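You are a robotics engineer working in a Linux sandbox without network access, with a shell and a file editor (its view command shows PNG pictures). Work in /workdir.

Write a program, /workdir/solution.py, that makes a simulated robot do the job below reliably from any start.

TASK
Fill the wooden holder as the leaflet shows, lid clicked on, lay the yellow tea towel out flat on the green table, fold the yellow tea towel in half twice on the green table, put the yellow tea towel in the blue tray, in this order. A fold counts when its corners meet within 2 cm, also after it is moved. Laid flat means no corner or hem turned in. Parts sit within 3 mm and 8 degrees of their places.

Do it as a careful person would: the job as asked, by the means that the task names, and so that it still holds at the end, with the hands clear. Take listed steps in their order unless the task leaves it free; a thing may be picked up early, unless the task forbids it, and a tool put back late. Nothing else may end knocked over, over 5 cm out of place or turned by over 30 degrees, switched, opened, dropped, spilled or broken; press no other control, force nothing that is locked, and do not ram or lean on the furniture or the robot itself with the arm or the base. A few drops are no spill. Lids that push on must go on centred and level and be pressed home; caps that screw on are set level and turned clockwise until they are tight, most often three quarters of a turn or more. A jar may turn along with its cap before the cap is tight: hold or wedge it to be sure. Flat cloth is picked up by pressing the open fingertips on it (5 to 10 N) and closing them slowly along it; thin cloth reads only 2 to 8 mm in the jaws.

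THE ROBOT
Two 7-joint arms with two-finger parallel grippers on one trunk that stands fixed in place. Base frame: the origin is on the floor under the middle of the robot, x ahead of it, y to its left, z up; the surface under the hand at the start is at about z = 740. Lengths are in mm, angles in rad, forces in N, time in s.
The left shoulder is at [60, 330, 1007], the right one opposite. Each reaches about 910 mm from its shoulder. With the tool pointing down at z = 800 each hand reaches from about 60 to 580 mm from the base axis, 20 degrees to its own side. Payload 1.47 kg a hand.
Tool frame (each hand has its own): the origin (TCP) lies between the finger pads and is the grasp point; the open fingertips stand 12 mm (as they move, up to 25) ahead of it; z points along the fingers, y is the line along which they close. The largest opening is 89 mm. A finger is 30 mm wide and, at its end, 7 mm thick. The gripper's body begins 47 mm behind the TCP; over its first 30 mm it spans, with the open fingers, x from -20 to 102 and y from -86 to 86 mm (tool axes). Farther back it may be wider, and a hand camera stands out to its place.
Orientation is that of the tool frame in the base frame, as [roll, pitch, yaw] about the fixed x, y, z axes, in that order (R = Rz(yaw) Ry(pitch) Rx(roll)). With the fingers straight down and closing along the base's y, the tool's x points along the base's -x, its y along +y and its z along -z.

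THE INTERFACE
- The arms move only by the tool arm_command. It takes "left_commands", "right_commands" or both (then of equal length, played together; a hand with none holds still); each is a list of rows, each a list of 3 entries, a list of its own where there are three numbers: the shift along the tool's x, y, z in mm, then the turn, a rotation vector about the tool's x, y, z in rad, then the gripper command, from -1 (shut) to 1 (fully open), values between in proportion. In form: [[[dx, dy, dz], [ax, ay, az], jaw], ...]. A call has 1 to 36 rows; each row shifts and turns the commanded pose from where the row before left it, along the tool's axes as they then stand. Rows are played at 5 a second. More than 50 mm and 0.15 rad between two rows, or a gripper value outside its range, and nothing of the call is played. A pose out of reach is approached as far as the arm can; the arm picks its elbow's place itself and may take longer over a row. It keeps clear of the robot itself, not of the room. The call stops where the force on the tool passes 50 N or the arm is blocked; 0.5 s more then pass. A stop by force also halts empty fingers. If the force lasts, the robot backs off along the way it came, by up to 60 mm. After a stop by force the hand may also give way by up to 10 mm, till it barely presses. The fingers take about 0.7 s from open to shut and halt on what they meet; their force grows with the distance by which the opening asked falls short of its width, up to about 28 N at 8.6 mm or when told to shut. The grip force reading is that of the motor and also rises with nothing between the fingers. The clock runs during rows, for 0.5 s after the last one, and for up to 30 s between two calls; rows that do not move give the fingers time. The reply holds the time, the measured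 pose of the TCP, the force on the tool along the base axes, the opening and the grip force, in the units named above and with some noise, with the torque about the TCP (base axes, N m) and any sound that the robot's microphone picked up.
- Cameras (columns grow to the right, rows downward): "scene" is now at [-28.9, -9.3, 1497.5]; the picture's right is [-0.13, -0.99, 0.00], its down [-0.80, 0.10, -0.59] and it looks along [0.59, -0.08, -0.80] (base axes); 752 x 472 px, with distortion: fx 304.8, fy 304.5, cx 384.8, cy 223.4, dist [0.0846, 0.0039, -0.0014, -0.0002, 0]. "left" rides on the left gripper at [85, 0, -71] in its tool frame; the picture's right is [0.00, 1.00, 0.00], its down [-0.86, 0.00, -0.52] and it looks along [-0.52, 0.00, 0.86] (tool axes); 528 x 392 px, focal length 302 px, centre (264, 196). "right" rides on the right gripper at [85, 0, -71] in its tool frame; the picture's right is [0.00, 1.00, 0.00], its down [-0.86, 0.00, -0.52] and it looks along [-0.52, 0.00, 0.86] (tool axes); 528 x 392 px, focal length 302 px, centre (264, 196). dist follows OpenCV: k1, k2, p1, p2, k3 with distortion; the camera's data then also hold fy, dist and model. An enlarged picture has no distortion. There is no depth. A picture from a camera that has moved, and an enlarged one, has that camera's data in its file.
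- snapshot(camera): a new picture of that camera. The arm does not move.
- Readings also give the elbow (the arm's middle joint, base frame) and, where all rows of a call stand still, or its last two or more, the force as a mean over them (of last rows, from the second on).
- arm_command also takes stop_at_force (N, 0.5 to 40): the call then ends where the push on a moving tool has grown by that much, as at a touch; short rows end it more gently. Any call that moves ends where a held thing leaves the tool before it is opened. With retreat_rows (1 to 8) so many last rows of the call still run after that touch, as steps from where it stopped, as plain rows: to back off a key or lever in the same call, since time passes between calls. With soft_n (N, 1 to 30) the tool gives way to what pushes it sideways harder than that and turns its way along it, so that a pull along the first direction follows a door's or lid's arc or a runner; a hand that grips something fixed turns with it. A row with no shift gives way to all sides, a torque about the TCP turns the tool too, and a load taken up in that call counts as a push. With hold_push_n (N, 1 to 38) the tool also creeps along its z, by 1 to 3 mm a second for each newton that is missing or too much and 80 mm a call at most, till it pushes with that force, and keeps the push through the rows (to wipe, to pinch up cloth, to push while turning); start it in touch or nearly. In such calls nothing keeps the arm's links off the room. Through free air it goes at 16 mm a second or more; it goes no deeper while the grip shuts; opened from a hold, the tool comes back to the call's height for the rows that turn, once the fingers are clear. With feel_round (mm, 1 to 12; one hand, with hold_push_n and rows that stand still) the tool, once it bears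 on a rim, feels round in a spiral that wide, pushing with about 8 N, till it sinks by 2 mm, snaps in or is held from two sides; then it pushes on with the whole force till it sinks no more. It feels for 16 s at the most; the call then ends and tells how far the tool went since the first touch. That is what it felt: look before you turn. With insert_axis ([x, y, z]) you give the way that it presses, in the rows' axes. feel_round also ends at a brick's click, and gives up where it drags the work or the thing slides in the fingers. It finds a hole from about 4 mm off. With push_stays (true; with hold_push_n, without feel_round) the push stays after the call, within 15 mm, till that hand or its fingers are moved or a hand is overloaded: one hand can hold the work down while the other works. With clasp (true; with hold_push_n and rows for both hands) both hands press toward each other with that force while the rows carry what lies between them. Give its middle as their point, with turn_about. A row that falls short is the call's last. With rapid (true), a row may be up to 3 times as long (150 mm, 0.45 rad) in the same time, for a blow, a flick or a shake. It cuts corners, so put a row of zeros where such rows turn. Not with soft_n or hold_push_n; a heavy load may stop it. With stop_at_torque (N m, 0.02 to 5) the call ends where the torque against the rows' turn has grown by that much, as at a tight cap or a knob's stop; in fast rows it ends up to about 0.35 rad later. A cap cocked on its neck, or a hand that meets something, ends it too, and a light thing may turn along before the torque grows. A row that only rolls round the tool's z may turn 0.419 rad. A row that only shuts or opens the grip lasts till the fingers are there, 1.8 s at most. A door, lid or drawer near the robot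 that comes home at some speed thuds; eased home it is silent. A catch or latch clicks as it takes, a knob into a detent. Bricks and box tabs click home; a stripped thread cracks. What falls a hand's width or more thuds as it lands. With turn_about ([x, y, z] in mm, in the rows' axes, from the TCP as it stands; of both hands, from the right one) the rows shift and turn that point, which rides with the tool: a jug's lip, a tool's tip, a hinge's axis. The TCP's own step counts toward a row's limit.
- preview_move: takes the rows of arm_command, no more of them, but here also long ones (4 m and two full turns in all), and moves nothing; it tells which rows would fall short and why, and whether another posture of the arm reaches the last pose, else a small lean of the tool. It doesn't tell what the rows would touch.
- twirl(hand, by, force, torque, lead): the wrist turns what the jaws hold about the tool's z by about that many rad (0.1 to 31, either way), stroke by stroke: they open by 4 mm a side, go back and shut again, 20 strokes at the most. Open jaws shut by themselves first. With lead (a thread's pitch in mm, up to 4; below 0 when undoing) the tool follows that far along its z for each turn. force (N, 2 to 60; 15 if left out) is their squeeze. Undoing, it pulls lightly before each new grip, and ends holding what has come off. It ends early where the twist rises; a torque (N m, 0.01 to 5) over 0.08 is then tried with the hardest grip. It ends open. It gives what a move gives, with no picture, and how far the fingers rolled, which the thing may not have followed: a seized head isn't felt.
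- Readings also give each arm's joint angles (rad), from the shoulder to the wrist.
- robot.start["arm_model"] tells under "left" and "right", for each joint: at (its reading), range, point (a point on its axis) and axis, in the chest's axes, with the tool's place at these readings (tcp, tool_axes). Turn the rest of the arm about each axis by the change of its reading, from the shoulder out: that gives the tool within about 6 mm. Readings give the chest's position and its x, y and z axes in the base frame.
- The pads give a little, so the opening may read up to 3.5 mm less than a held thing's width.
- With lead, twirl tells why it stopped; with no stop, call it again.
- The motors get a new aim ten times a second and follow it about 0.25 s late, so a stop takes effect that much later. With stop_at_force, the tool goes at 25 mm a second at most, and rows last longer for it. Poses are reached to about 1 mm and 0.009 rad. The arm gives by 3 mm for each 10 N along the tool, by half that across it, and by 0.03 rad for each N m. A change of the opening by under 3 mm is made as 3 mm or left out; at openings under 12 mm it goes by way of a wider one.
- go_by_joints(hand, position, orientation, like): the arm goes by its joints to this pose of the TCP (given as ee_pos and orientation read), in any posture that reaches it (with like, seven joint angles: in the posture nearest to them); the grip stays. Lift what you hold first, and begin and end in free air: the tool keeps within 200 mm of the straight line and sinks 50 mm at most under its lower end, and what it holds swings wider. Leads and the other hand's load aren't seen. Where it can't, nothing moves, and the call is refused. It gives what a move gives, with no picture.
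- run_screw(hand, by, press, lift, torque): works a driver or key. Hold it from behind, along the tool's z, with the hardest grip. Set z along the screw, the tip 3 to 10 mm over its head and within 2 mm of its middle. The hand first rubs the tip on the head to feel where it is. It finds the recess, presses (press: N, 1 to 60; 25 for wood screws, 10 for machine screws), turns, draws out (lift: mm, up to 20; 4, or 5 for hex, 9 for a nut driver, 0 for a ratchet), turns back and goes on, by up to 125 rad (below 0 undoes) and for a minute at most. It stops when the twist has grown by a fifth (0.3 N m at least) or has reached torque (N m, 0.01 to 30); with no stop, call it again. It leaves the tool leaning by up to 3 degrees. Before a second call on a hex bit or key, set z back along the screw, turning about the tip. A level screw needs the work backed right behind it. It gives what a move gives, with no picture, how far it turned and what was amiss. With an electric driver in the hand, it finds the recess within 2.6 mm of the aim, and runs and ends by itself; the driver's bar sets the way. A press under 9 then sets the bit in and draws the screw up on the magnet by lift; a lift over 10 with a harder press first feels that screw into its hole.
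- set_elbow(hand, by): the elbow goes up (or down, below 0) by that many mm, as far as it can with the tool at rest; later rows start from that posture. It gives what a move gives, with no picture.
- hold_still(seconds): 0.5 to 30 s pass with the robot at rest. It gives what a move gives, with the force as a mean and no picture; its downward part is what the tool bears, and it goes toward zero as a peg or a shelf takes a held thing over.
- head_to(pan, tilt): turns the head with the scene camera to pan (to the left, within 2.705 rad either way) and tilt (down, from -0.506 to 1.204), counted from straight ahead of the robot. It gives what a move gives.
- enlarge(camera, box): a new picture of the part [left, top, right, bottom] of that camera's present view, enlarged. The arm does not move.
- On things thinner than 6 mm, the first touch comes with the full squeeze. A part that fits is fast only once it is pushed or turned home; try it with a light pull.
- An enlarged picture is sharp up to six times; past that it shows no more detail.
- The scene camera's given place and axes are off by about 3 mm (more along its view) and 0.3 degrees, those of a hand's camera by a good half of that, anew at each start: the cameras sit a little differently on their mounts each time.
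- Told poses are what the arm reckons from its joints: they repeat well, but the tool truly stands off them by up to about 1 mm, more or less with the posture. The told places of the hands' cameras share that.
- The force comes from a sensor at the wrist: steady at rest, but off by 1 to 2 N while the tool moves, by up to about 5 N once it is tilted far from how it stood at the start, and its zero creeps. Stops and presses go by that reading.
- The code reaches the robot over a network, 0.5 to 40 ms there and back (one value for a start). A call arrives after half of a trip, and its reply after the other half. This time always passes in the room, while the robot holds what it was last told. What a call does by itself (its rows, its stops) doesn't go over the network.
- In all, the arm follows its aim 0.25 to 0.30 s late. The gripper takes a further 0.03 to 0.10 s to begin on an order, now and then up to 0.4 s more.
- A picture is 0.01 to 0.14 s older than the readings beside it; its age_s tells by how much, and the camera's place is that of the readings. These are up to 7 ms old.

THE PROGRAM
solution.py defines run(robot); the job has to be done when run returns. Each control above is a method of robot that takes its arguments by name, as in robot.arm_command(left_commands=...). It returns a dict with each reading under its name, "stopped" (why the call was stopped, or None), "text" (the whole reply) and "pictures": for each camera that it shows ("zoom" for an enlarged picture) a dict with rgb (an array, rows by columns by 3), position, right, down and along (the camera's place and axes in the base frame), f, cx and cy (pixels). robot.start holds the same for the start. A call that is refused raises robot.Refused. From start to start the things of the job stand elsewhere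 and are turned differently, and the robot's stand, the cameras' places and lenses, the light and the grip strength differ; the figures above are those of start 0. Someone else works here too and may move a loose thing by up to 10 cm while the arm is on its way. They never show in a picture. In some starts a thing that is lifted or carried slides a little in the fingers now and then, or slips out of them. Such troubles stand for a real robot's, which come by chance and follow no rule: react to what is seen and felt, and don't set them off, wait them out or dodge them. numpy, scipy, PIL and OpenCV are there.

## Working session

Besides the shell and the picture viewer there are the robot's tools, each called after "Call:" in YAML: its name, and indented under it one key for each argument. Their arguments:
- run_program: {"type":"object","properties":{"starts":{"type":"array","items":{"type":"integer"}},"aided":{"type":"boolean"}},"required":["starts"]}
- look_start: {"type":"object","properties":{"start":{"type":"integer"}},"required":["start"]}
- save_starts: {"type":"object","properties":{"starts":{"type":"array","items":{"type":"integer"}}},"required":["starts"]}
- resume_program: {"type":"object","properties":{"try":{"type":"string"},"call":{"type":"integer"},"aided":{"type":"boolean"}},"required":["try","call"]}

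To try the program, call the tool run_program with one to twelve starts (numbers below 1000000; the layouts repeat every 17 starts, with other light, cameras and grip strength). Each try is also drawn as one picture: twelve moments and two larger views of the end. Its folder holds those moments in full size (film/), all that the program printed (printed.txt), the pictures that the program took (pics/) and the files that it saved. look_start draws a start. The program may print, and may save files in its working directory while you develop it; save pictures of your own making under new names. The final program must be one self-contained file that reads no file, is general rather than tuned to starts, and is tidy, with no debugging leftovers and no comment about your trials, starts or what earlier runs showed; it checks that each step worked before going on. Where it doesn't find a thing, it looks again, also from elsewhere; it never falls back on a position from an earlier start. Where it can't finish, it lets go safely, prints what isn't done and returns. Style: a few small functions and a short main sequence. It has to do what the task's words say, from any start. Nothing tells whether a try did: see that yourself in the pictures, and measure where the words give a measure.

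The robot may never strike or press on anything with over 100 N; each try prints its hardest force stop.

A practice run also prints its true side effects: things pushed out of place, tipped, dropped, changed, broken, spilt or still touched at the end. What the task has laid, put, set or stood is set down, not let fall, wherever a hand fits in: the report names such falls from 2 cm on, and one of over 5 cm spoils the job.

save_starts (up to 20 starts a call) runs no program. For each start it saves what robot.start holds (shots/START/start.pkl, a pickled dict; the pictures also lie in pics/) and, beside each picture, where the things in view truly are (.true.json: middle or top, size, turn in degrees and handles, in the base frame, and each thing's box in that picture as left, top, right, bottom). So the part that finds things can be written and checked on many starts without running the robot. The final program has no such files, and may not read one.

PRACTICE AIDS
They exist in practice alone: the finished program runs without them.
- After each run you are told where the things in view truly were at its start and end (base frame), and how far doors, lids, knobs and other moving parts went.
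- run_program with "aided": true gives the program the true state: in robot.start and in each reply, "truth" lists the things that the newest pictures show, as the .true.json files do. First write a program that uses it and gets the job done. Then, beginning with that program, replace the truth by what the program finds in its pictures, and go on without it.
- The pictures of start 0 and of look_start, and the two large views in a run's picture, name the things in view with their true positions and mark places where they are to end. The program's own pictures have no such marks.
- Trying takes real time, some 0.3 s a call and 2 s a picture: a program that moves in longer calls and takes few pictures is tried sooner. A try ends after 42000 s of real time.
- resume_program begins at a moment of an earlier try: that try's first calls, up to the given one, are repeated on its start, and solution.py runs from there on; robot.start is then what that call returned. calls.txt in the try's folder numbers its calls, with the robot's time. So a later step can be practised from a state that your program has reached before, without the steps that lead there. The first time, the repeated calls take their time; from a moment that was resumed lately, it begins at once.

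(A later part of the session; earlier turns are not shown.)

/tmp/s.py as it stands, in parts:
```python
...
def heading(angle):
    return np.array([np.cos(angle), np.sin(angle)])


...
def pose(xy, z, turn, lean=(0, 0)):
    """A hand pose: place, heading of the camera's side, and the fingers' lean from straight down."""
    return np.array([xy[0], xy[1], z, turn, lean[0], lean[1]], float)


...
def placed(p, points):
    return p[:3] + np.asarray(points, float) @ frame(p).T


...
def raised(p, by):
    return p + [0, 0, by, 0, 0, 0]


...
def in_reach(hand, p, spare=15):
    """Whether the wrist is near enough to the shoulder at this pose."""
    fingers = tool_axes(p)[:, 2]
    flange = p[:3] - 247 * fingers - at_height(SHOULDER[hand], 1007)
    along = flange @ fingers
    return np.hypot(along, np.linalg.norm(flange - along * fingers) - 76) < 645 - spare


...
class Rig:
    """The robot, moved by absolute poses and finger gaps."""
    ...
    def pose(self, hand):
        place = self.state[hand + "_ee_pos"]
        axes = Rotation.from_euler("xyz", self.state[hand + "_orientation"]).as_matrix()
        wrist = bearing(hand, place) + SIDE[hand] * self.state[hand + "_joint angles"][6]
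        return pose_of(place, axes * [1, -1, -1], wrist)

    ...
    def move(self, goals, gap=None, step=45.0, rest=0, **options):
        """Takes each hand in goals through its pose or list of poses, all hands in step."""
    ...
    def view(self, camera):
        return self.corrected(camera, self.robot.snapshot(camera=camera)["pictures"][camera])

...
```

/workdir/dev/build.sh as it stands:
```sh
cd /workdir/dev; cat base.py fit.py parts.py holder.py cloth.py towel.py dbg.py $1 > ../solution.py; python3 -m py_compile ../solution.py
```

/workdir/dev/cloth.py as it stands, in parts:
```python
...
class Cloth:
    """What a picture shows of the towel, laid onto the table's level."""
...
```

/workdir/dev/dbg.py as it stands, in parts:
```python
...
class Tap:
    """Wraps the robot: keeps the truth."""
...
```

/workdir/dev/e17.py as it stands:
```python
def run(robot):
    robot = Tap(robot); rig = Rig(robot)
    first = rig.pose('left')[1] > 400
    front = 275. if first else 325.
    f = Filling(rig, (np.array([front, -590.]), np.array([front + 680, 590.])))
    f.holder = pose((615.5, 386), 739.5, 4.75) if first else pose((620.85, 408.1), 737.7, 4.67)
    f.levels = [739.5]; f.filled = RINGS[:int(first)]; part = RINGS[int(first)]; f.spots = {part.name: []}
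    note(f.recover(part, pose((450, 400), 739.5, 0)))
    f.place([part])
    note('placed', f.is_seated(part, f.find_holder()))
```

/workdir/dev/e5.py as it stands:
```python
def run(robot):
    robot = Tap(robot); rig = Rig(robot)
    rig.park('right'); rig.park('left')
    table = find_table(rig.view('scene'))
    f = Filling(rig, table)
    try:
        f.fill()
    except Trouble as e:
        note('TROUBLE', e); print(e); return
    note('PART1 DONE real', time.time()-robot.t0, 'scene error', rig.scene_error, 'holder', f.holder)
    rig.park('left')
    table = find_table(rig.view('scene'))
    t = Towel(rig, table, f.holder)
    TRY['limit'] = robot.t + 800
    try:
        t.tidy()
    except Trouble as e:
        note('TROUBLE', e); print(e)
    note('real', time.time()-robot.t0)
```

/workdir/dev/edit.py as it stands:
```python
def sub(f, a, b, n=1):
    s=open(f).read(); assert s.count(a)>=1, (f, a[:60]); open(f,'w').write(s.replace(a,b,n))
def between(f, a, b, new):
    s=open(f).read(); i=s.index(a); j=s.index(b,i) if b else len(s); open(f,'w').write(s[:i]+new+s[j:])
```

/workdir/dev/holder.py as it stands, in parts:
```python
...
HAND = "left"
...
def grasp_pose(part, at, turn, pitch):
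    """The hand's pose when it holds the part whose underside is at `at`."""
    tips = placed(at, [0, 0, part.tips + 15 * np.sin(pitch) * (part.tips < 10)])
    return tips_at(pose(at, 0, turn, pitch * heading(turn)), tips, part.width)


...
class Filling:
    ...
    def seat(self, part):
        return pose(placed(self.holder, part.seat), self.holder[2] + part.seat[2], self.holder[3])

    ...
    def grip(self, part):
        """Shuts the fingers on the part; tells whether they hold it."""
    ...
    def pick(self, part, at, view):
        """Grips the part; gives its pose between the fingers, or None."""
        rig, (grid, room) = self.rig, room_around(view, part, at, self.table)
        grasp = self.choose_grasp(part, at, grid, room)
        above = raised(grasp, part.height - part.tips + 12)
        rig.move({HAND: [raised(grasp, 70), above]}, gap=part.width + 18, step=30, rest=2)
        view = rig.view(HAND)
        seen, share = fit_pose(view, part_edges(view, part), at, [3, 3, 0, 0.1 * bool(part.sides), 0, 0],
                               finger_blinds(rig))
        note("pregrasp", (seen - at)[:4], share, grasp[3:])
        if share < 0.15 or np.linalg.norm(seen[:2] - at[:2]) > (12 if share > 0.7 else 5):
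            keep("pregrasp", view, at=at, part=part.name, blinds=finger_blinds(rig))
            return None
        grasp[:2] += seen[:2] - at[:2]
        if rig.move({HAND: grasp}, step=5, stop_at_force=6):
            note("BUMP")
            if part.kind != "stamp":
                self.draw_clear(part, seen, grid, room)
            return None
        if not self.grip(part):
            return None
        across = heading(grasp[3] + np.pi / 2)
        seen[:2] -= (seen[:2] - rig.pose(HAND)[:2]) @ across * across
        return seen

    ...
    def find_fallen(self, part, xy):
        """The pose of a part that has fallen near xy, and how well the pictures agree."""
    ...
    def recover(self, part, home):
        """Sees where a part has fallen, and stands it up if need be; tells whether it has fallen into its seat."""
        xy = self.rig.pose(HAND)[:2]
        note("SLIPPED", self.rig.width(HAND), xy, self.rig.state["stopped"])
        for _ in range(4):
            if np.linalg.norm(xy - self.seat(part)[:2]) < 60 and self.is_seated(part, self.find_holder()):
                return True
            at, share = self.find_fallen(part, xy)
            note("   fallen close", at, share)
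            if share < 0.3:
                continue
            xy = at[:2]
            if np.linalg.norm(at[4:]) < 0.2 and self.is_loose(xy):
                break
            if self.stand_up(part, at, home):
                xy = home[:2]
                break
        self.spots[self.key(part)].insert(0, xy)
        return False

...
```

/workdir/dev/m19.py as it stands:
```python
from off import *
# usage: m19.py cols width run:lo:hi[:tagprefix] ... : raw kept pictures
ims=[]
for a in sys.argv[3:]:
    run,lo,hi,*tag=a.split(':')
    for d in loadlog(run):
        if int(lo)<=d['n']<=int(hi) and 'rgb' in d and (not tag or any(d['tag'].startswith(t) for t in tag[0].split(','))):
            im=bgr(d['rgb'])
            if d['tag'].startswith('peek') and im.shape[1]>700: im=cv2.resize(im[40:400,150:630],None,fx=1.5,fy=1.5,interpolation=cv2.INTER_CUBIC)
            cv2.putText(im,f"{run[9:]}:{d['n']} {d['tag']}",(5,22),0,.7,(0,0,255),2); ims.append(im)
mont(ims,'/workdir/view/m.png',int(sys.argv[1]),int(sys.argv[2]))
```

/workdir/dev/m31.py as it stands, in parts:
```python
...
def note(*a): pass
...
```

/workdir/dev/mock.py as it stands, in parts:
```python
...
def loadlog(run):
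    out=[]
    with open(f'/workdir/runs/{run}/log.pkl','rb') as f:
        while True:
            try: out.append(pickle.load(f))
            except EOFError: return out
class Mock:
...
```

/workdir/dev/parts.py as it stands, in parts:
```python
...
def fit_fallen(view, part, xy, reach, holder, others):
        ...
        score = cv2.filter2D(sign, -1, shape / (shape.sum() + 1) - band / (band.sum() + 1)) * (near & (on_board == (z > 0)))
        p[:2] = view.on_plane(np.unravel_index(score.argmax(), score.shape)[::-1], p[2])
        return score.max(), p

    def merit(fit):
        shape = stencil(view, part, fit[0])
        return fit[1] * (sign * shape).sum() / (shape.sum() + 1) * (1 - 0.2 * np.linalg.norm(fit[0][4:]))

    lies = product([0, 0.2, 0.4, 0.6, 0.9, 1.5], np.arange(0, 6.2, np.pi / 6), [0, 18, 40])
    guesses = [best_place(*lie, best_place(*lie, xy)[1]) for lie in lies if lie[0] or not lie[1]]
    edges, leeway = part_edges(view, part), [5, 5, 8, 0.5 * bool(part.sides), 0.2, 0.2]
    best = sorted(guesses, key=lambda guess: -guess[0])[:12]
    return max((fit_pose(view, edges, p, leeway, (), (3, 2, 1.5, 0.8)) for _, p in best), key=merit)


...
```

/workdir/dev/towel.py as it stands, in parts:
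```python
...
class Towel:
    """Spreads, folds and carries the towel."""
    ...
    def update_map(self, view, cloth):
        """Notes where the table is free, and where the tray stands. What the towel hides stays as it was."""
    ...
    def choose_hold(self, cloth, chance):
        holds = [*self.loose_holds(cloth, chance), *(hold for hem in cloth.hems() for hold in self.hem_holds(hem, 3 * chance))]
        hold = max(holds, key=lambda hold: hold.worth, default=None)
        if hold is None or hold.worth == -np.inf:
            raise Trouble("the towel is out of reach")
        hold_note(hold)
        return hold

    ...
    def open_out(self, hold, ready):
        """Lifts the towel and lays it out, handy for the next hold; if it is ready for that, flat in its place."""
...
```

Call:
resume_program:
  try: "034_start80"
  call: 17
  aided: true

```text
start 80: the program ran to its end; ended at 73 s after 41 calls; force stops 0; side effects: none; picture: runs/036_start80/film.png
truly, at the start (base frame, mm): wooden holder middle [622.0, 407.0, 769.0], turned -92.0 degrees; large pastry ring middle [601.0, 165.0, 748.0], turned -37.0 degrees; medium pastry ring middle [486.0, 443.0, 748.0], turned 132.0 degrees; small pastry ring middle [409.0, 252.0, 748.0], turned 3.0 degrees; tiny pastry ring middle [369.0, 382.0, 748.0], turned 63.0 degrees; round cake stamp middle [550.0, 249.0, 765.0], turned -3.0 degrees; square cake stamp middle [477.0, 322.0, 765.0], turned -129.0 degrees; triangular cake stamp middle [412.0, 483.0, 765.0], turned -152.0 degrees; oblong cake stamp middle [480.0, 149.0, 765.0], turned -132.0 degrees; dye pot middle [407.0, 105.0, 755.0], turned -101.0 degrees; dye pot lid middle [496.0, 236.0, 746.0], turned 88.0 degrees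; yellow tea towel middle [550.0, -89.0, 760.0], its own corners [[467.0, -149.0, 741.0], [586.0, -192.0, 764.0], [685.0, -18.0, 747.0], [508.0, 10.0, 741.0]], 23% lying open; green table top [665.0, -50.0, 740.0], turned -90.0 degrees; tray top [630.0, -363.0, 744.0], turned -73.0 degrees; blue tray middle [630.0, -363.0, 752.0], turned -73.0 degrees
truly, at the end (base frame, mm): wooden holder middle [622.0, 407.0, 769.0], turned -92.0 degrees; large pastry ring middle [624.0, 486.0, 766.0], turned 47.0 degrees; medium pastry ring middle [486.0, 443.0, 748.0], turned 132.0 degrees; small pastry ring middle [409.0, 252.0, 748.0], turned 3.0 degrees; tiny pastry ring middle [369.0, 382.0, 748.0], turned 63.0 degrees; round cake stamp middle [550.0, 249.0, 765.0], turned -3.0 degrees; square cake stamp middle [477.0, 322.0, 765.0], turned -129.0 degrees; triangular cake stamp middle [412.0, 483.0, 765.0], turned -152.0 degrees; oblong cake stamp middle [480.0, 149.0, 765.0], turned -132.0 degrees; dye pot middle [407.0, 105.0, 755.0], turned -101.0 degrees; dye pot lid middle [496.0, 236.0, 746.0], turned 88.0 degrees; yellow tea towel middle [550.0, -89.0, 760.0], its own corners [[467.0, -149.0, 741.0], [586.0, -192.0, 764.0], [685.0, -18.0, 747.0], [508.0, 10.0, 741.0]], 23% lying open; green table top [665.0, -50.0, 740.0], turned -90.0 degrees; tray top [630.0, -363.0, 744.0], turned -73.0 degrees; holder leaflet middle [861.0, 254.0, 873.0], turned -87.0 degrees
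```

```bash
cd /workdir/runs; cat 035*/notes.txt 036*/notes.txt | cut -c1-250
```

```text
[0 45s] SLIPPED 38.7 [582.7 461.2] stopped in row 7 (left hand): the held thing left the tool; the commanded pose is now the measured one
[3 48s] holder [615.5  386.   739.5    4.75   0.     0.  ] [615.38 386.54 739.8    4.75   0.     0.  ]
[4 48s] seated? medium ring [ 7.03 -5.15 14.71  0.    0.14 -0.  ] 0.5
[6 49s] fallen [558.57 432.25 757.33   0.     0.61   0.04] 0.46 [{'name': 'medium pastry ring', 'centre': [552.0, 428.0, 760.0], 'size': [49.0, 49.0, 16.0], 'yaw': 72.0, 'tilt': 33, 'foot_top_z': [735.0, 784.0]}]
[8 54s] fallen [556.34 430.48 751.42   5.76   0.59   0.03] 0.54 [{'name': 'medium pastry ring', 'centre': [552.0, 428.0, 760.0], 'size': [49.0, 49.0, 16.0], 'yaw': 72.0, 'tilt': 33, 'foot_top_z': [735.0, 784.0]}]
[9 54s]    fallen close [555.83 430.2  751.48   5.76   0.57   0.03] 0.86
[13 66s] EMPTY 39.2
[17 71s] fallen [554.52 431.85 749.8    5.76   0.54  -0.01] 0.5 [{'name': 'medium pastry ring', 'centre': [552.0, 430.0, 760.0], 'size': [49.0, 49.0, 16.0], 'yaw': 72.0, 'tilt': 32, 'foot_top_z': [736.0, 784.0]}]
[19 76s] fallen [555.77 432.17 751.77   5.76   0.59   0.03] 0.59 [{'name': 'medium pastry ring', 'centre': [552.0, 430.0, 760.0], 'size': [49.0, 49.0, 16.0], 'yaw': 72.0, 'tilt': 32, 'foot_top_z': [736.0, 784.0]}]
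[20 76s]    fallen close [555.21 432.18 751.35   5.76   0.56   0.03] 0.8
[24 88s] EMPTY 39.2
[28 93s] fallen [555.95 434.84 750.6    0.     0.57   0.04] 0.54 [{'name': 'medium pastry ring', 'centre': [552.0, 433.0, 760.0], 'size': [49.0, 49.0, 16.0], 'yaw': 71.0, 'tilt': 33, 'foot_top_z': [735.0, 785.0]}]
[30 98s] fallen [556.23 435.42 751.64   0.52   0.59   0.03] 0.56 [{'name': 'medium pastry ring', 'centre': [552.0, 433.0, 760.0], 'size': [49.0, 49.0, 16.0], 'yaw': 71.0, 'tilt': 33, 'foot_top_z': [735.0, 785.0]}]
[31 98s]    fallen close [555.39 435.02 751.18   0.52   0.57   0.03] 0.85
[35 110s] EMPTY 38.7
[39 115s] fallen [553.18 437.92 747.78   0.     0.53   0.03] 0.49 [{'name': 'medium pastry ring', 'centre': [551.0, 436.0, 759.0], 'size': [49.0, 49.0, 16.0], 'yaw': 66.0, 'tilt': 32, 'foot_top_z': [735.0, 784.0]}]
[41 120s] fallen [555.01 437.57 751.74   5.76   0.56   0.02] 0.57 [{'name': 'medium pastry ring', 'centre': [551.0, 436.0, 759.0], 'size': [49.0, 49.0, 16.0], 'yaw': 66.0, 'tilt': 32, 'foot_top_z': [735.0, 784.0]}]
[42 120s]    fallen close [554.22 437.67 750.99   5.76   0.55   0.03] 0.8
[46 132s] EMPTY 39.2
[47 133s] False
[50 136s] nothing at [554.22 437.67] medium ring
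[0 24s] SLIPPED 47.9 [609.7 291.7] stopped in row 7 (left hand): the held thing left the tool; the commanded pose is now the measured one
[3 26s] fallen [608.3  257.7  740.79   5.24  -0.01  -0.01] 0.55 [{'name': 'large pastry ring', 'centre': [609.0, 257.0, 748.0], 'size': [58.0, 58.0, 16.0], 'yaw': -28.0, 'tilt': 0, 'foot_top_z': [740.0, 756.0]}]
[5 31s] fallen [607.16 257.23 737.75   1.57  -0.05  -0.02] 0.88 [{'name': 'large pastry ring', 'centre': [609.0, 257.0, 748.0], 'size': [58.0, 58.0, 16.0], 'yaw': -28.0, 'tilt': 0, 'foot_top_z': [740.0, 756.0]}]
[6 31s]    fallen close [607.89 257.36 738.38   1.57  -0.01  -0.01] 0.92
[6 31s] False
[9 36s] inspect large ring [608.02 257.66 738.28   0.  ] 0.85
[11 38s] pregrasp [0.74 0.11 0.   0.  ] 0.78 [-0.13  0.    0.  ]
[12 39s] BUMP
[23 50s] inspect large ring [621.83 228.9  738.44   0.  ] 0.86
[25 53s] pregrasp [0.33 0.43 0.   0.  ] 0.81 [-0.98  0.    0.  ]
[32 62s]    free fit [-1.58  0.07 -2.06  0.   -2.82  1.55] 0.57
[32 62s] compare part [ 0.76  0.32 -0.    0.   -1.09  1.44] 0.59 holder [ 0.28 -0.02  0.74  0.13] 0.92
[36 68s] down [-0.87 -0.24] [-0.35 -0.56  0.21] [0.4 0.  0.1] 57.7 stopped in row 11 (left hand): the force on the tool changed
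[40 72s] holder [621.13 408.08 738.44   4.67   0.     0.  ] [620.74 408.06 737.62   4.67   0.     0.  ]
[41 72s] seated? large ring [-0.83  0.88 -0.55  0.   -0.01  0.  ] 0.99
[41 72s] placed True
```

```bash
cd /workdir/dev; python3 - <<'E'
from edit import *
sub('holder.py',"    tips = placed(at, [0, 0, part.tips + 15 * np.sin(pitch) * (part.tips < 10)])","    askew = abs(pitch - at[4:] @ heading(turn))\n    tips = placed(at, [0, 0, part.tips + 15 * np.sin(askew) * (part.tips < 10)])")
sub('holder.py',"        rig.move({HAND: grasp}, step=5, stop_at_force=6)\n        if not self.grip(part):\n            return False","        rig.move({HAND: raised(grasp, -3)}, step=5, stop_at_force=6)\n        if not self.grip(part):\n            return False")
E
sh build.sh e17.py
```

```text
(no output)
```

Call:
resume_program:
  try: "034_start71"
  call: 35
  aided: true

```text
start 71: the program ran to its end; ended at 99 s after 40 calls; force stops 0; side effects: none; picture: runs/037_start71/film.png
truly, at the start (base frame, mm): wooden holder middle [616.0, 383.0, 769.0], turned -87.0 degrees; large pastry ring middle [535.0, 178.0, 748.0], turned 67.0 degrees; medium pastry ring middle [455.0, 448.0, 748.0], turned 98.0 degrees; small pastry ring middle [446.0, 348.0, 748.0], turned -110.0 degrees; tiny pastry ring middle [418.0, 45.0, 748.0], turned -39.0 degrees; round cake stamp middle [366.0, 176.0, 765.0], turned 137.0 degrees; square cake stamp middle [359.0, 238.0, 765.0], turned -94.0 degrees; triangular cake stamp middle [361.0, 501.0, 765.0], turned 8.0 degrees; oblong cake stamp middle [356.0, 353.0, 765.0], turned 80.0 degrees; dye pot middle [342.0, 431.0, 755.0], turned -58.0 degrees; dye pot lid middle [287.0, 270.0, 746.0], turned -104.0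 degrees; yellow tea towel middle [490.0, -31.0, 759.0], its own corners [[401.0, -83.0, 741.0], [493.0, -152.0, 749.0], [631.0, 34.0, 741.0], [475.0, 99.0, 741.0]], 27% lying open; green table top [615.0, -50.0, 740.0], turned -90.0 degrees; tray top [488.0, -502.0, 744.0], turned -84.0 degrees
truly, at the end (base frame, mm): wooden holder middle [616.0, 383.0, 769.0], turned -87.0 degrees; large pastry ring middle [613.0, 461.0, 766.0], turned 98.0 degrees; medium pastry ring middle [612.0, 462.0, 776.0], turned 48.0 degrees; small pastry ring middle [447.0, 343.0, 748.0], turned -111.0 degrees; tiny pastry ring middle [418.0, 45.0, 748.0], turned -39.0 degrees; round cake stamp middle [366.0, 176.0, 765.0], turned 137.0 degrees; square cake stamp middle [359.0, 238.0, 765.0], turned -94.0 degrees; triangular cake stamp middle [361.0, 501.0, 765.0], turned 8.0 degrees; oblong cake stamp middle [356.0, 353.0, 765.0], turned 80.0 degrees; dye pot middle [342.0, 431.0, 755.0], turned -58.0 degrees; dye pot lid middle [287.0, 270.0, 746.0], turned -104.0 degrees; yellow tea towel middle [490.0, -31.0, 759.0], its own corners [[401.0, -83.0, 741.0], [493.0, -152.0, 749.0], [631.0, 34.0, 741.0], [475.0, 99.0, 741.0]], 27% lying open; green table top [615.0, -50.0, 740.0], turned -90.0 degrees; tray top [488.0, -502.0, 744.0], turned -84.0 degrees; holder leaflet middle [810.0, 294.0, 873.0], turned -83.0 degrees; blue tray middle [488.0, -502.0, 752.0], turned -84.0 degrees
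```

```bash
cd /workdir/runs; cat 037*/notes.txt | cut -c1-200
```

```text
[0 46s] SLIPPED 48.4 [612.5 463.3] None
[3 48s] holder [615.5  386.   739.5    4.75   0.     0.  ] [615.49 386.59 739.24   4.75   0.     0.  ]
[4 48s] seated? medium ring [ 6.83 -5.33 14.6   0.    0.14 -0.01] 0.44
[5 48s] SOUND ['heard: thud']
[6 50s] fallen [617.58 394.3  760.35   0.52   0.07   0.03] 0.57 [{'name': 'medium pastry ring', 'centre': [617.0, 390.0, 766.0], 'size': [49.0, 49.0, 16.0], 'yaw': 84.0, 'tilt': 0, 'foot_top_z': [758.
[8 55s] fallen [616.35 392.36 758.69   4.19  -0.01   0.01] 0.78 [{'name': 'medium pastry ring', 'centre': [617.0, 390.0, 766.0], 'size': [49.0, 49.0, 16.0], 'yaw': 84.0, 'tilt': 0, 'foot_top_z': [758.
[9 55s]    fallen close [615.91 392.51 757.42   4.19  -0.01   0.01] 1.0
[18 76s] False
[22 78s] inspect medium ring [449.48 402.86 739.79   0.  ] 0.96
[24 80s] pregrasp [-0.53 -1.53  0.    0.  ] 0.72 [0.88 0.   0.  ]
[31 88s]    free fit [-2.02  1.13 -1.69  0.   -1.88  0.7 ] 0.7
[31 88s] compare part [-0.12  1.29 -0.    0.   -0.5   0.63] 0.64 holder [-0.43 -1.26  0.13  0.08] 0.88
[35 95s] down [-0.88 -0.2 ] [-0.21  0.01  0.39] [0.1 0.3 0.1] 48.4 stopped in row 11 (left hand): the force on the tool changed
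[39 99s] holder [615.06 385.32 739.5    4.75   0.     0.  ] [615.31 386.43 739.37   4.75   0.     0.  ]
[40 99s] seated? medium ring [-0.46  0.72  0.7   0.   -0.01  0.01] 0.96
[40 99s] placed True
```

Call:
resume_program:
  try: "035_start71"
  call: 36
  aided: true

```text
start 71: the program crashed; ended at 115 s after 43 calls; force stops 0; side effects: none; picture: runs/038_start71/film.png
truly, at the start (base frame, mm): wooden holder middle [616.0, 383.0, 769.0], turned -87.0 degrees; large pastry ring middle [535.0, 178.0, 748.0], turned 67.0 degrees; medium pastry ring middle [455.0, 448.0, 748.0], turned 98.0 degrees; small pastry ring middle [446.0, 348.0, 748.0], turned -110.0 degrees; tiny pastry ring middle [418.0, 45.0, 748.0], turned -39.0 degrees; round cake stamp middle [366.0, 176.0, 765.0], turned 137.0 degrees; square cake stamp middle [359.0, 238.0, 765.0], turned -94.0 degrees; triangular cake stamp middle [361.0, 501.0, 765.0], turned 8.0 degrees; oblong cake stamp middle [356.0, 353.0, 765.0], turned 80.0 degrees; dye pot middle [342.0, 431.0, 755.0], turned -58.0 degrees; dye pot lid middle [287.0, 270.0, 746.0], turned -104.0 degrees; yellow tea towel middle [490.0, -31.0, 759.0], its own corners [[401.0, -83.0, 741.0], [493.0, -152.0, 749.0], [631.0, 34.0, 741.0], [475.0, 99.0, 741.0]], 27% lying open; green table top [615.0, -50.0, 740.0], turned -90.0 degrees; tray top [488.0, -502.0, 744.0], turned -84.0 degrees
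truly, at the end (base frame, mm): wooden holder middle [616.0, 383.0, 769.0], turned -87.0 degrees; large pastry ring middle [613.0, 462.0, 766.0], turned 98.0 degrees; medium pastry ring middle [579.0, 483.0, 783.0], turned 78.0 degrees; small pastry ring middle [446.0, 348.0, 748.0], turned -110.0 degrees; tiny pastry ring middle [418.0, 45.0, 748.0], turned -39.0 degrees; round cake stamp middle [366.0, 176.0, 765.0], turned 137.0 degrees; square cake stamp middle [359.0, 238.0, 765.0], turned -94.0 degrees; triangular cake stamp middle [361.0, 501.0, 765.0], turned 8.0 degrees; oblong cake stamp middle [356.0, 353.0, 765.0], turned 80.0 degrees; dye pot middle [342.0, 431.0, 755.0], turned -58.0 degrees; dye pot lid middle [287.0, 270.0, 746.0], turned -104.0 degrees; yellow tea towel middle [490.0, -31.0, 759.0], its own corners [[401.0, -83.0, 741.0], [493.0, -152.0, 749.0], [631.0, 34.0, 741.0], [475.0, 99.0, 741.0]], 27% lying open; green table top [615.0, -50.0, 740.0], turned -90.0 degrees; tray top [488.0, -502.0, 744.0], turned -84.0 degrees; blue tray middle [488.0, -502.0, 752.0], turned -84.0 degrees
Traceback (most recent call last):
  File "solution.py", line 1762, in run
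    f.place([part])
    ~~~~~~~^^^^^^^^
  File "solution.py", line 988, in place
    part, at, view = self.find(parts)
                     ~~~~~~~~~^^^^^^^
  File "solution.py", line 741, in find
    raise Trouble(f"the {parts[0].name} is nowhere to be seen")
<run_path>.Trouble: the medium ring is nowhere to be seen
```

```bash
cd /workdir/runs; cat 038*/notes.txt | cut -c1-200; cd ../dev; sed -i 's/robot.t + 800/robot.t + 900/' e5.py; sh build.sh e5.py; cat > /tmp/t4.py <<'E'
exec(open('/workdir/dev/mock.py').read())
L=loadlog('034_start78')
H=[d for d in L if d['tag']=='compare'][-1]['holder']
def at(n): return [d for d in L if d['n']==n and 'rgb' in d][-1:]
m=Tap(Mock([d for d in L if d['tag']=='peek stretched'][:1])); rig=Rig(m)
table=(np.array([425.,-590]),np.array([1105.,590])); t=Towel(rig,table,H)
m._r.pics=[d for d in L if d['tag']=='peek stretched'][-1:]; t.update_map(rig.view('scene'),Cloth(rig.view('scene'),*table)); t.clear[:]=100; t.room[:]=100
m._r.pics=at(494); c=Cloth(rig.view('scene'),*table); s=t.choose_hold(c,0)
m._r.pics=[e for e in L if e['tag']=='peek stretched'][-1:]
mv=rig.move
def move(goals,*a,**k):
    r=mv(goals,*a,**k); note('mv',*[(h,rig.pose(h),in_reach(h,rig.pose(h))) for h in goals],k); return r
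rig.move=move
t.open_out(s,True); print(open('notes.txt').read())
E
python3 /tmp/t4.py | cut -c1-250 | tail -24
```

```text
[0 46s] SLIPPED 0.0 [612.2 463.4] None
[2 48s] holder [615.5  386.   739.5    4.75   0.     0.  ] [615.17 386.67 739.09   4.75   0.     0.  ]
[3 48s] seated? medium ring [ 6.15 -4.44 11.49  0.    0.13 -0.04] 0.39
[5 50s] fallen [696.74 384.3  764.16   3.14  -1.48   0.05] 0.5 [{'name': 'medium pastry ring', 'centre': [579.0, 483.0, 783.0], 'size': [49.0, 49.0, 16.0], 'yaw': 78.0, 'tilt': 90, 'foot_top_z': [748.
[7 55s] fallen [713.96 376.78 778.01   3.14  -1.4   -0.03] 0.24 [{'name': 'medium pastry ring', 'centre': [579.0, 483.0, 783.0], 'size': [49.0, 49.0, 16.0], 'yaw': 78.0, 'tilt': 90, 'foot_top_z': [748
[8 55s]    fallen close [715.19 376.23 781.9    3.14  -1.41  -0.02] 0.33
[9 60s] ASTRAY 23.13 {'left': array([-22.26,   3.11,   5.45,   0.03,   0.16,   0.  ])} head pan, tilt: [-0.079, 0.99]
[12 64s] EMPTY 38.7
[15 67s] fallen [776.69 445.11 759.27   0.     1.51  -0.08] 0.31 [{'name': 'medium pastry ring', 'centre': [579.0, 483.0, 783.0], 'size': [49.0, 49.0, 16.0], 'yaw': 78.0, 'tilt': 90, 'foot_top_z': [74
[17 72s] fallen [764.47 463.09 760.59   0.     0.99  -0.14] 0.26 [{'name': 'medium pastry ring', 'centre': [579.0, 483.0, 783.0], 'size': [49.0, 49.0, 16.0], 'yaw': 78.0, 'tilt': 90, 'foot_top_z': [74
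[18 72s]    fallen close [762.56 462.51 756.99   0.     1.08  -0.17] 0.19
[20 77s] fallen [784.05 452.99 757.89   5.76   1.3   -0.79] 0.31 [{'name': 'medium pastry ring', 'centre': [579.0, 483.0, 783.0], 'size': [49.0, 49.0, 16.0], 'yaw': 78.0, 'tilt': 90, 'foot_top_z': [74
[22 82s] fallen [769.34 457.02 759.27   0.     0.93  -0.14] 0.25 [{'name': 'medium pastry ring', 'centre': [579.0, 483.0, 783.0], 'size': [49.0, 49.0, 16.0], 'yaw': 78.0, 'tilt': 90, 'foot_top_z': [74
[23 82s]    fallen close [767.5  452.36 759.2    0.     1.03  -0.12] 0.25
[25 88s] fallen [782.02 446.93 764.72   0.     1.48  -0.08] 0.3 [{'name': 'medium pastry ring', 'centre': [579.0, 483.0, 783.0], 'size': [49.0, 49.0, 16.0], 'yaw': 78.0, 'tilt': 90, 'foot_top_z': [748
[27 93s] fallen [773.81 444.24 761.5    0.     1.54   0.03] 0.3 [{'name': 'medium pastry ring', 'centre': [579.0, 483.0, 783.0], 'size': [49.0, 49.0, 16.0], 'yaw': 78.0, 'tilt': 90, 'foot_top_z': [748
[28 93s]    fallen close [771.78 445.46 757.3    0.     1.53   0.02] 0.24
[28 93s] False
[30 98s] nothing at [715.19 376.23] medium ring
[11 0s] mv ('left', array([522.48, 114.58, 793.85,  -1.83,  -0.  ,  -0.  ]), np.True_) {'gap': 40, 'step': 25, 'rest': 1}
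[12 0s] mv ('left', array([522.48, 114.58, 755.85,  -1.83,  -0.  ,  -0.  ]), np.True_) {'step': 5, 'stop_at_force': 4}
[14 0s] mv ('left', array([522.48, 114.58, 772.5 ,  -1.83,  -0.  ,  -0.  ]), np.True_) ('right', array([ 483.56, -146.6 ,  772.5 ,    4.61,    0.  ,   -0.  ]), np.True_) {'step': 8}
[14 0s] PINCHED left+right 40 0 8 ok [2.5, 2.5] [2.5, 2.5] [-1.83 -0.   -0.  ] [ 4.61  0.   -0.  ]
[15 0s] mv ('left', array([ 550.63,   90.17, 1234.01,   -1.57,    0.18,   -0.09]), np.True_) ('right', array([ 552.67, -168.79, 1234.38,    2.92,    0.1 ,    0.03]), np.True_) {'step': 30, 'rest': 3}
[16 0s]   stretched 256.07 435
[16 0s] released
[16 0s] place [650.   0.] 0.0 100.0
[17 0s] mv ('left', array([ 777.65,  132.8 , 1226.62,   -1.57,    0.8 ,   -0.22]), np.True_) ('right', array([ 777.65, -132.8 , 1226.62,    2.87,    0.8 ,    0.22]), np.True_) {'step': 25, 'rest': 4}
[19 0s] mv ('left', array([355.  , 128.03, 749.5 ,  -1.57,   0.  ,  -0.  ]), np.True_) ('right', array([ 355.  , -128.03,  749.5 ,    3.2 ,   -0.  ,   -0.  ]), np.True_) {'step': 15}
[19 0s]    release at [array([355.  , 128.03, -15.  ]), array([ 355.  , -128.03,  -15.  ])]
[20 0s] mv ('left', array([355.  , 128.03, 749.5 ,  -1.57,   0.  ,  -0.  ]), np.True_) ('right', array([ 355.  , -128.03,  749.5 ,    3.2 ,   -0.  ,   -0.  ]), np.True_) {'gap': 50, 'rest': 2}
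[21 0s] mv ('left', array([355.  , 128.03, 809.5 ,  -1.57,   0.  ,  -0.  ]), np.True_) ('right', array([ 355.  , -128.03,  809.5 ,    3.2 ,   -0.  ,   -0.  ]), np.True_) {'step': 30}
[22 0s]   overhang
[24 0s] mv ('left', array([700.28, 114.75, 828.69,  -0.28,   0.41,  -0.12]), np.True_) ('right', array([ 700.28, -114.75,  828.7 ,    0.28,    0.41,    0.12]), np.True_) {'gap': 0}
[25 0s] mv ('left', array([700.28, 114.75, 798.7 ,  -0.28,   0.41,  -0.12]), np.True_) {'gap': 0, 'step': 25, 'rest': 1}
[26 0s] mv ('left', array([700.28, 114.75, 760.7 ,  -0.28,   0.41,  -0.12]), np.True_) {'step': 5, 'stop_at_force': 4}
[27 0s] mv ('right', array([ 700.28, -114.75,  798.7 ,    0.28,    0.41,    0.12]), np.True_) {'gap': 0, 'step': 25, 'rest': 1}
[28 0s] mv ('right', array([ 700.28, -114.75,  760.7 ,    0.28,    0.41,    0.12]), np.True_) {'step': 5, 'stop_at_force': 4}
[29 0s] mv ('left', array([700.28, 114.75, 760.7 ,  -0.28,   0.41,  -0.12]), np.True_) ('right', array([ 700.28, -114.75,  760.7 ,    0.28,    0.41,    0.12]), np.True_) {'rest': 2, 'hold_push_n': 6}
[30 0s] mv ('left', array([820.28, 114.75, 760.7 ,  -0.28,   0.41,  -0.12]), np.True_) ('right', array([ 820.28, -114.75,  760.7 ,    0.28,    0.41,    0.12]), np.True_) {'step': 10, 'hold_push_n': 6}
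[30 0s] SLID [array([120.,   0.,  -8.,  -0.,   0.,  -0.]), array([120.,  -0.,  -8.,  -0.,   0.,  -0.])] [array([0., 0., 0.]), array([0., 0., 0.])]
[31 0s] mv ('left', array([820.28, 114.75, 820.7 ,  -0.28,   0.41,  -0.12]), np.True_) ('right', array([ 820.28, -114.75,  820.7 ,    0.28,    0.41,    0.12]), np.True_) {'step': 20}
```

```bash
cd /workdir/dev; python3 m19.py 3 520 038_start71:0:9 035_start71:0:9
```

```text
(no output)
```

View /workdir/view/m.png

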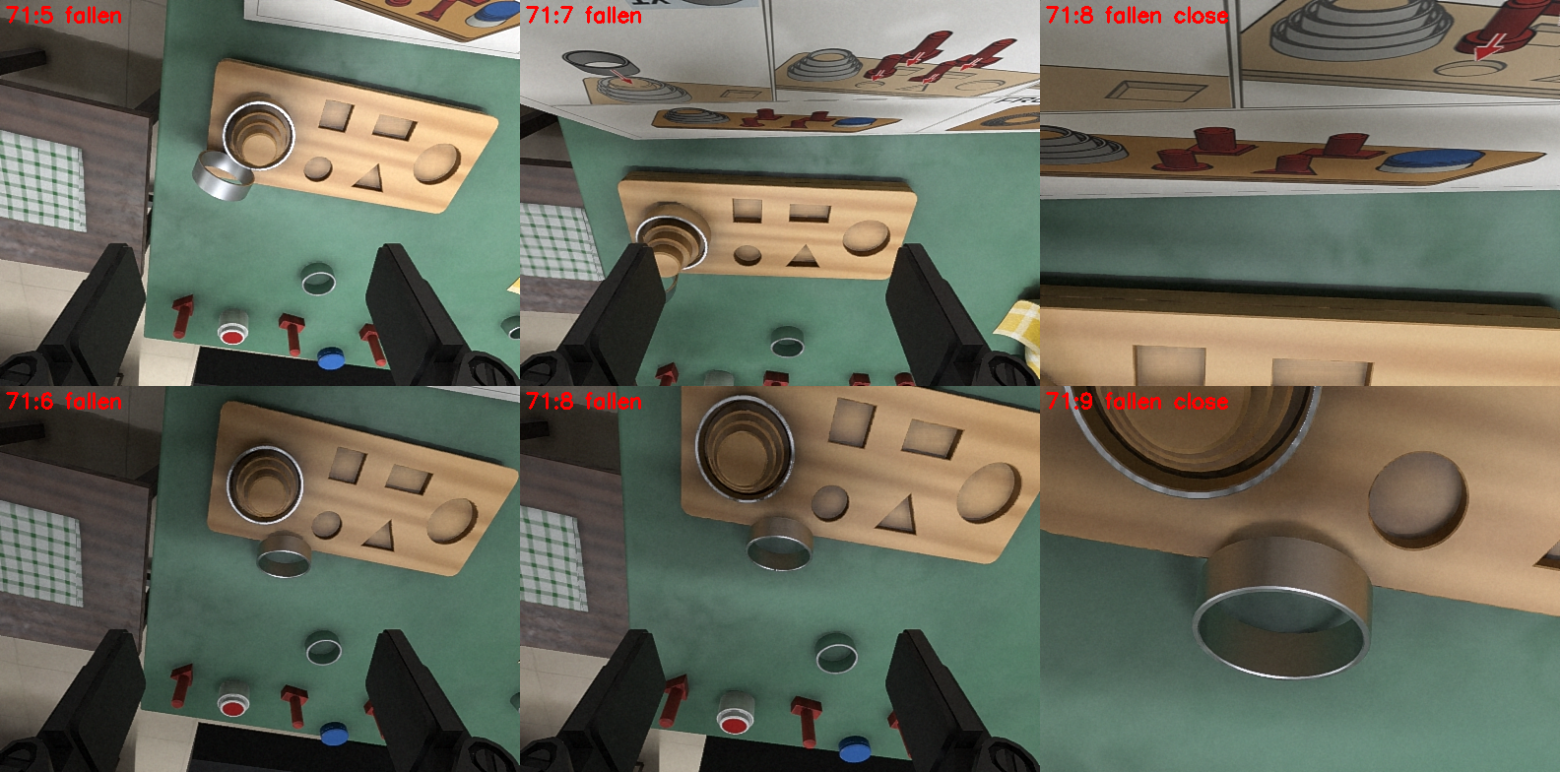

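```bash
cd /workdir/dev; python3 - <<'E'
from edit import *
sub('parts.py',"lies = product([0, 0.2, 0.4, 0.6, 0.9, 1.5], np","lies = product([0, 0.2, 0.4, 0.6, 0.9] + [1.5] * (part.kind != \"ring\"), np")
sub('holder.py',"""        for _ in range(4):
            if np.linalg.norm(xy - self.seat(part)[:2]) < 60""","""        for aside in [(0, 0), (-60, 0), (-30, -60), (-30, 60)]:
            if np.linalg.norm(xy - self.seat(part)[:2]) < 60""")
sub('holder.py',"self.find_fallen(part, xy)\n","self.find_fallen(part, xy + aside)\n")
sub('holder.py',"            if share < 0.3:\n                continue","            if share < 0.5:\n                continue")
E
sh build.sh e5.py
```

```text
(no output)
```

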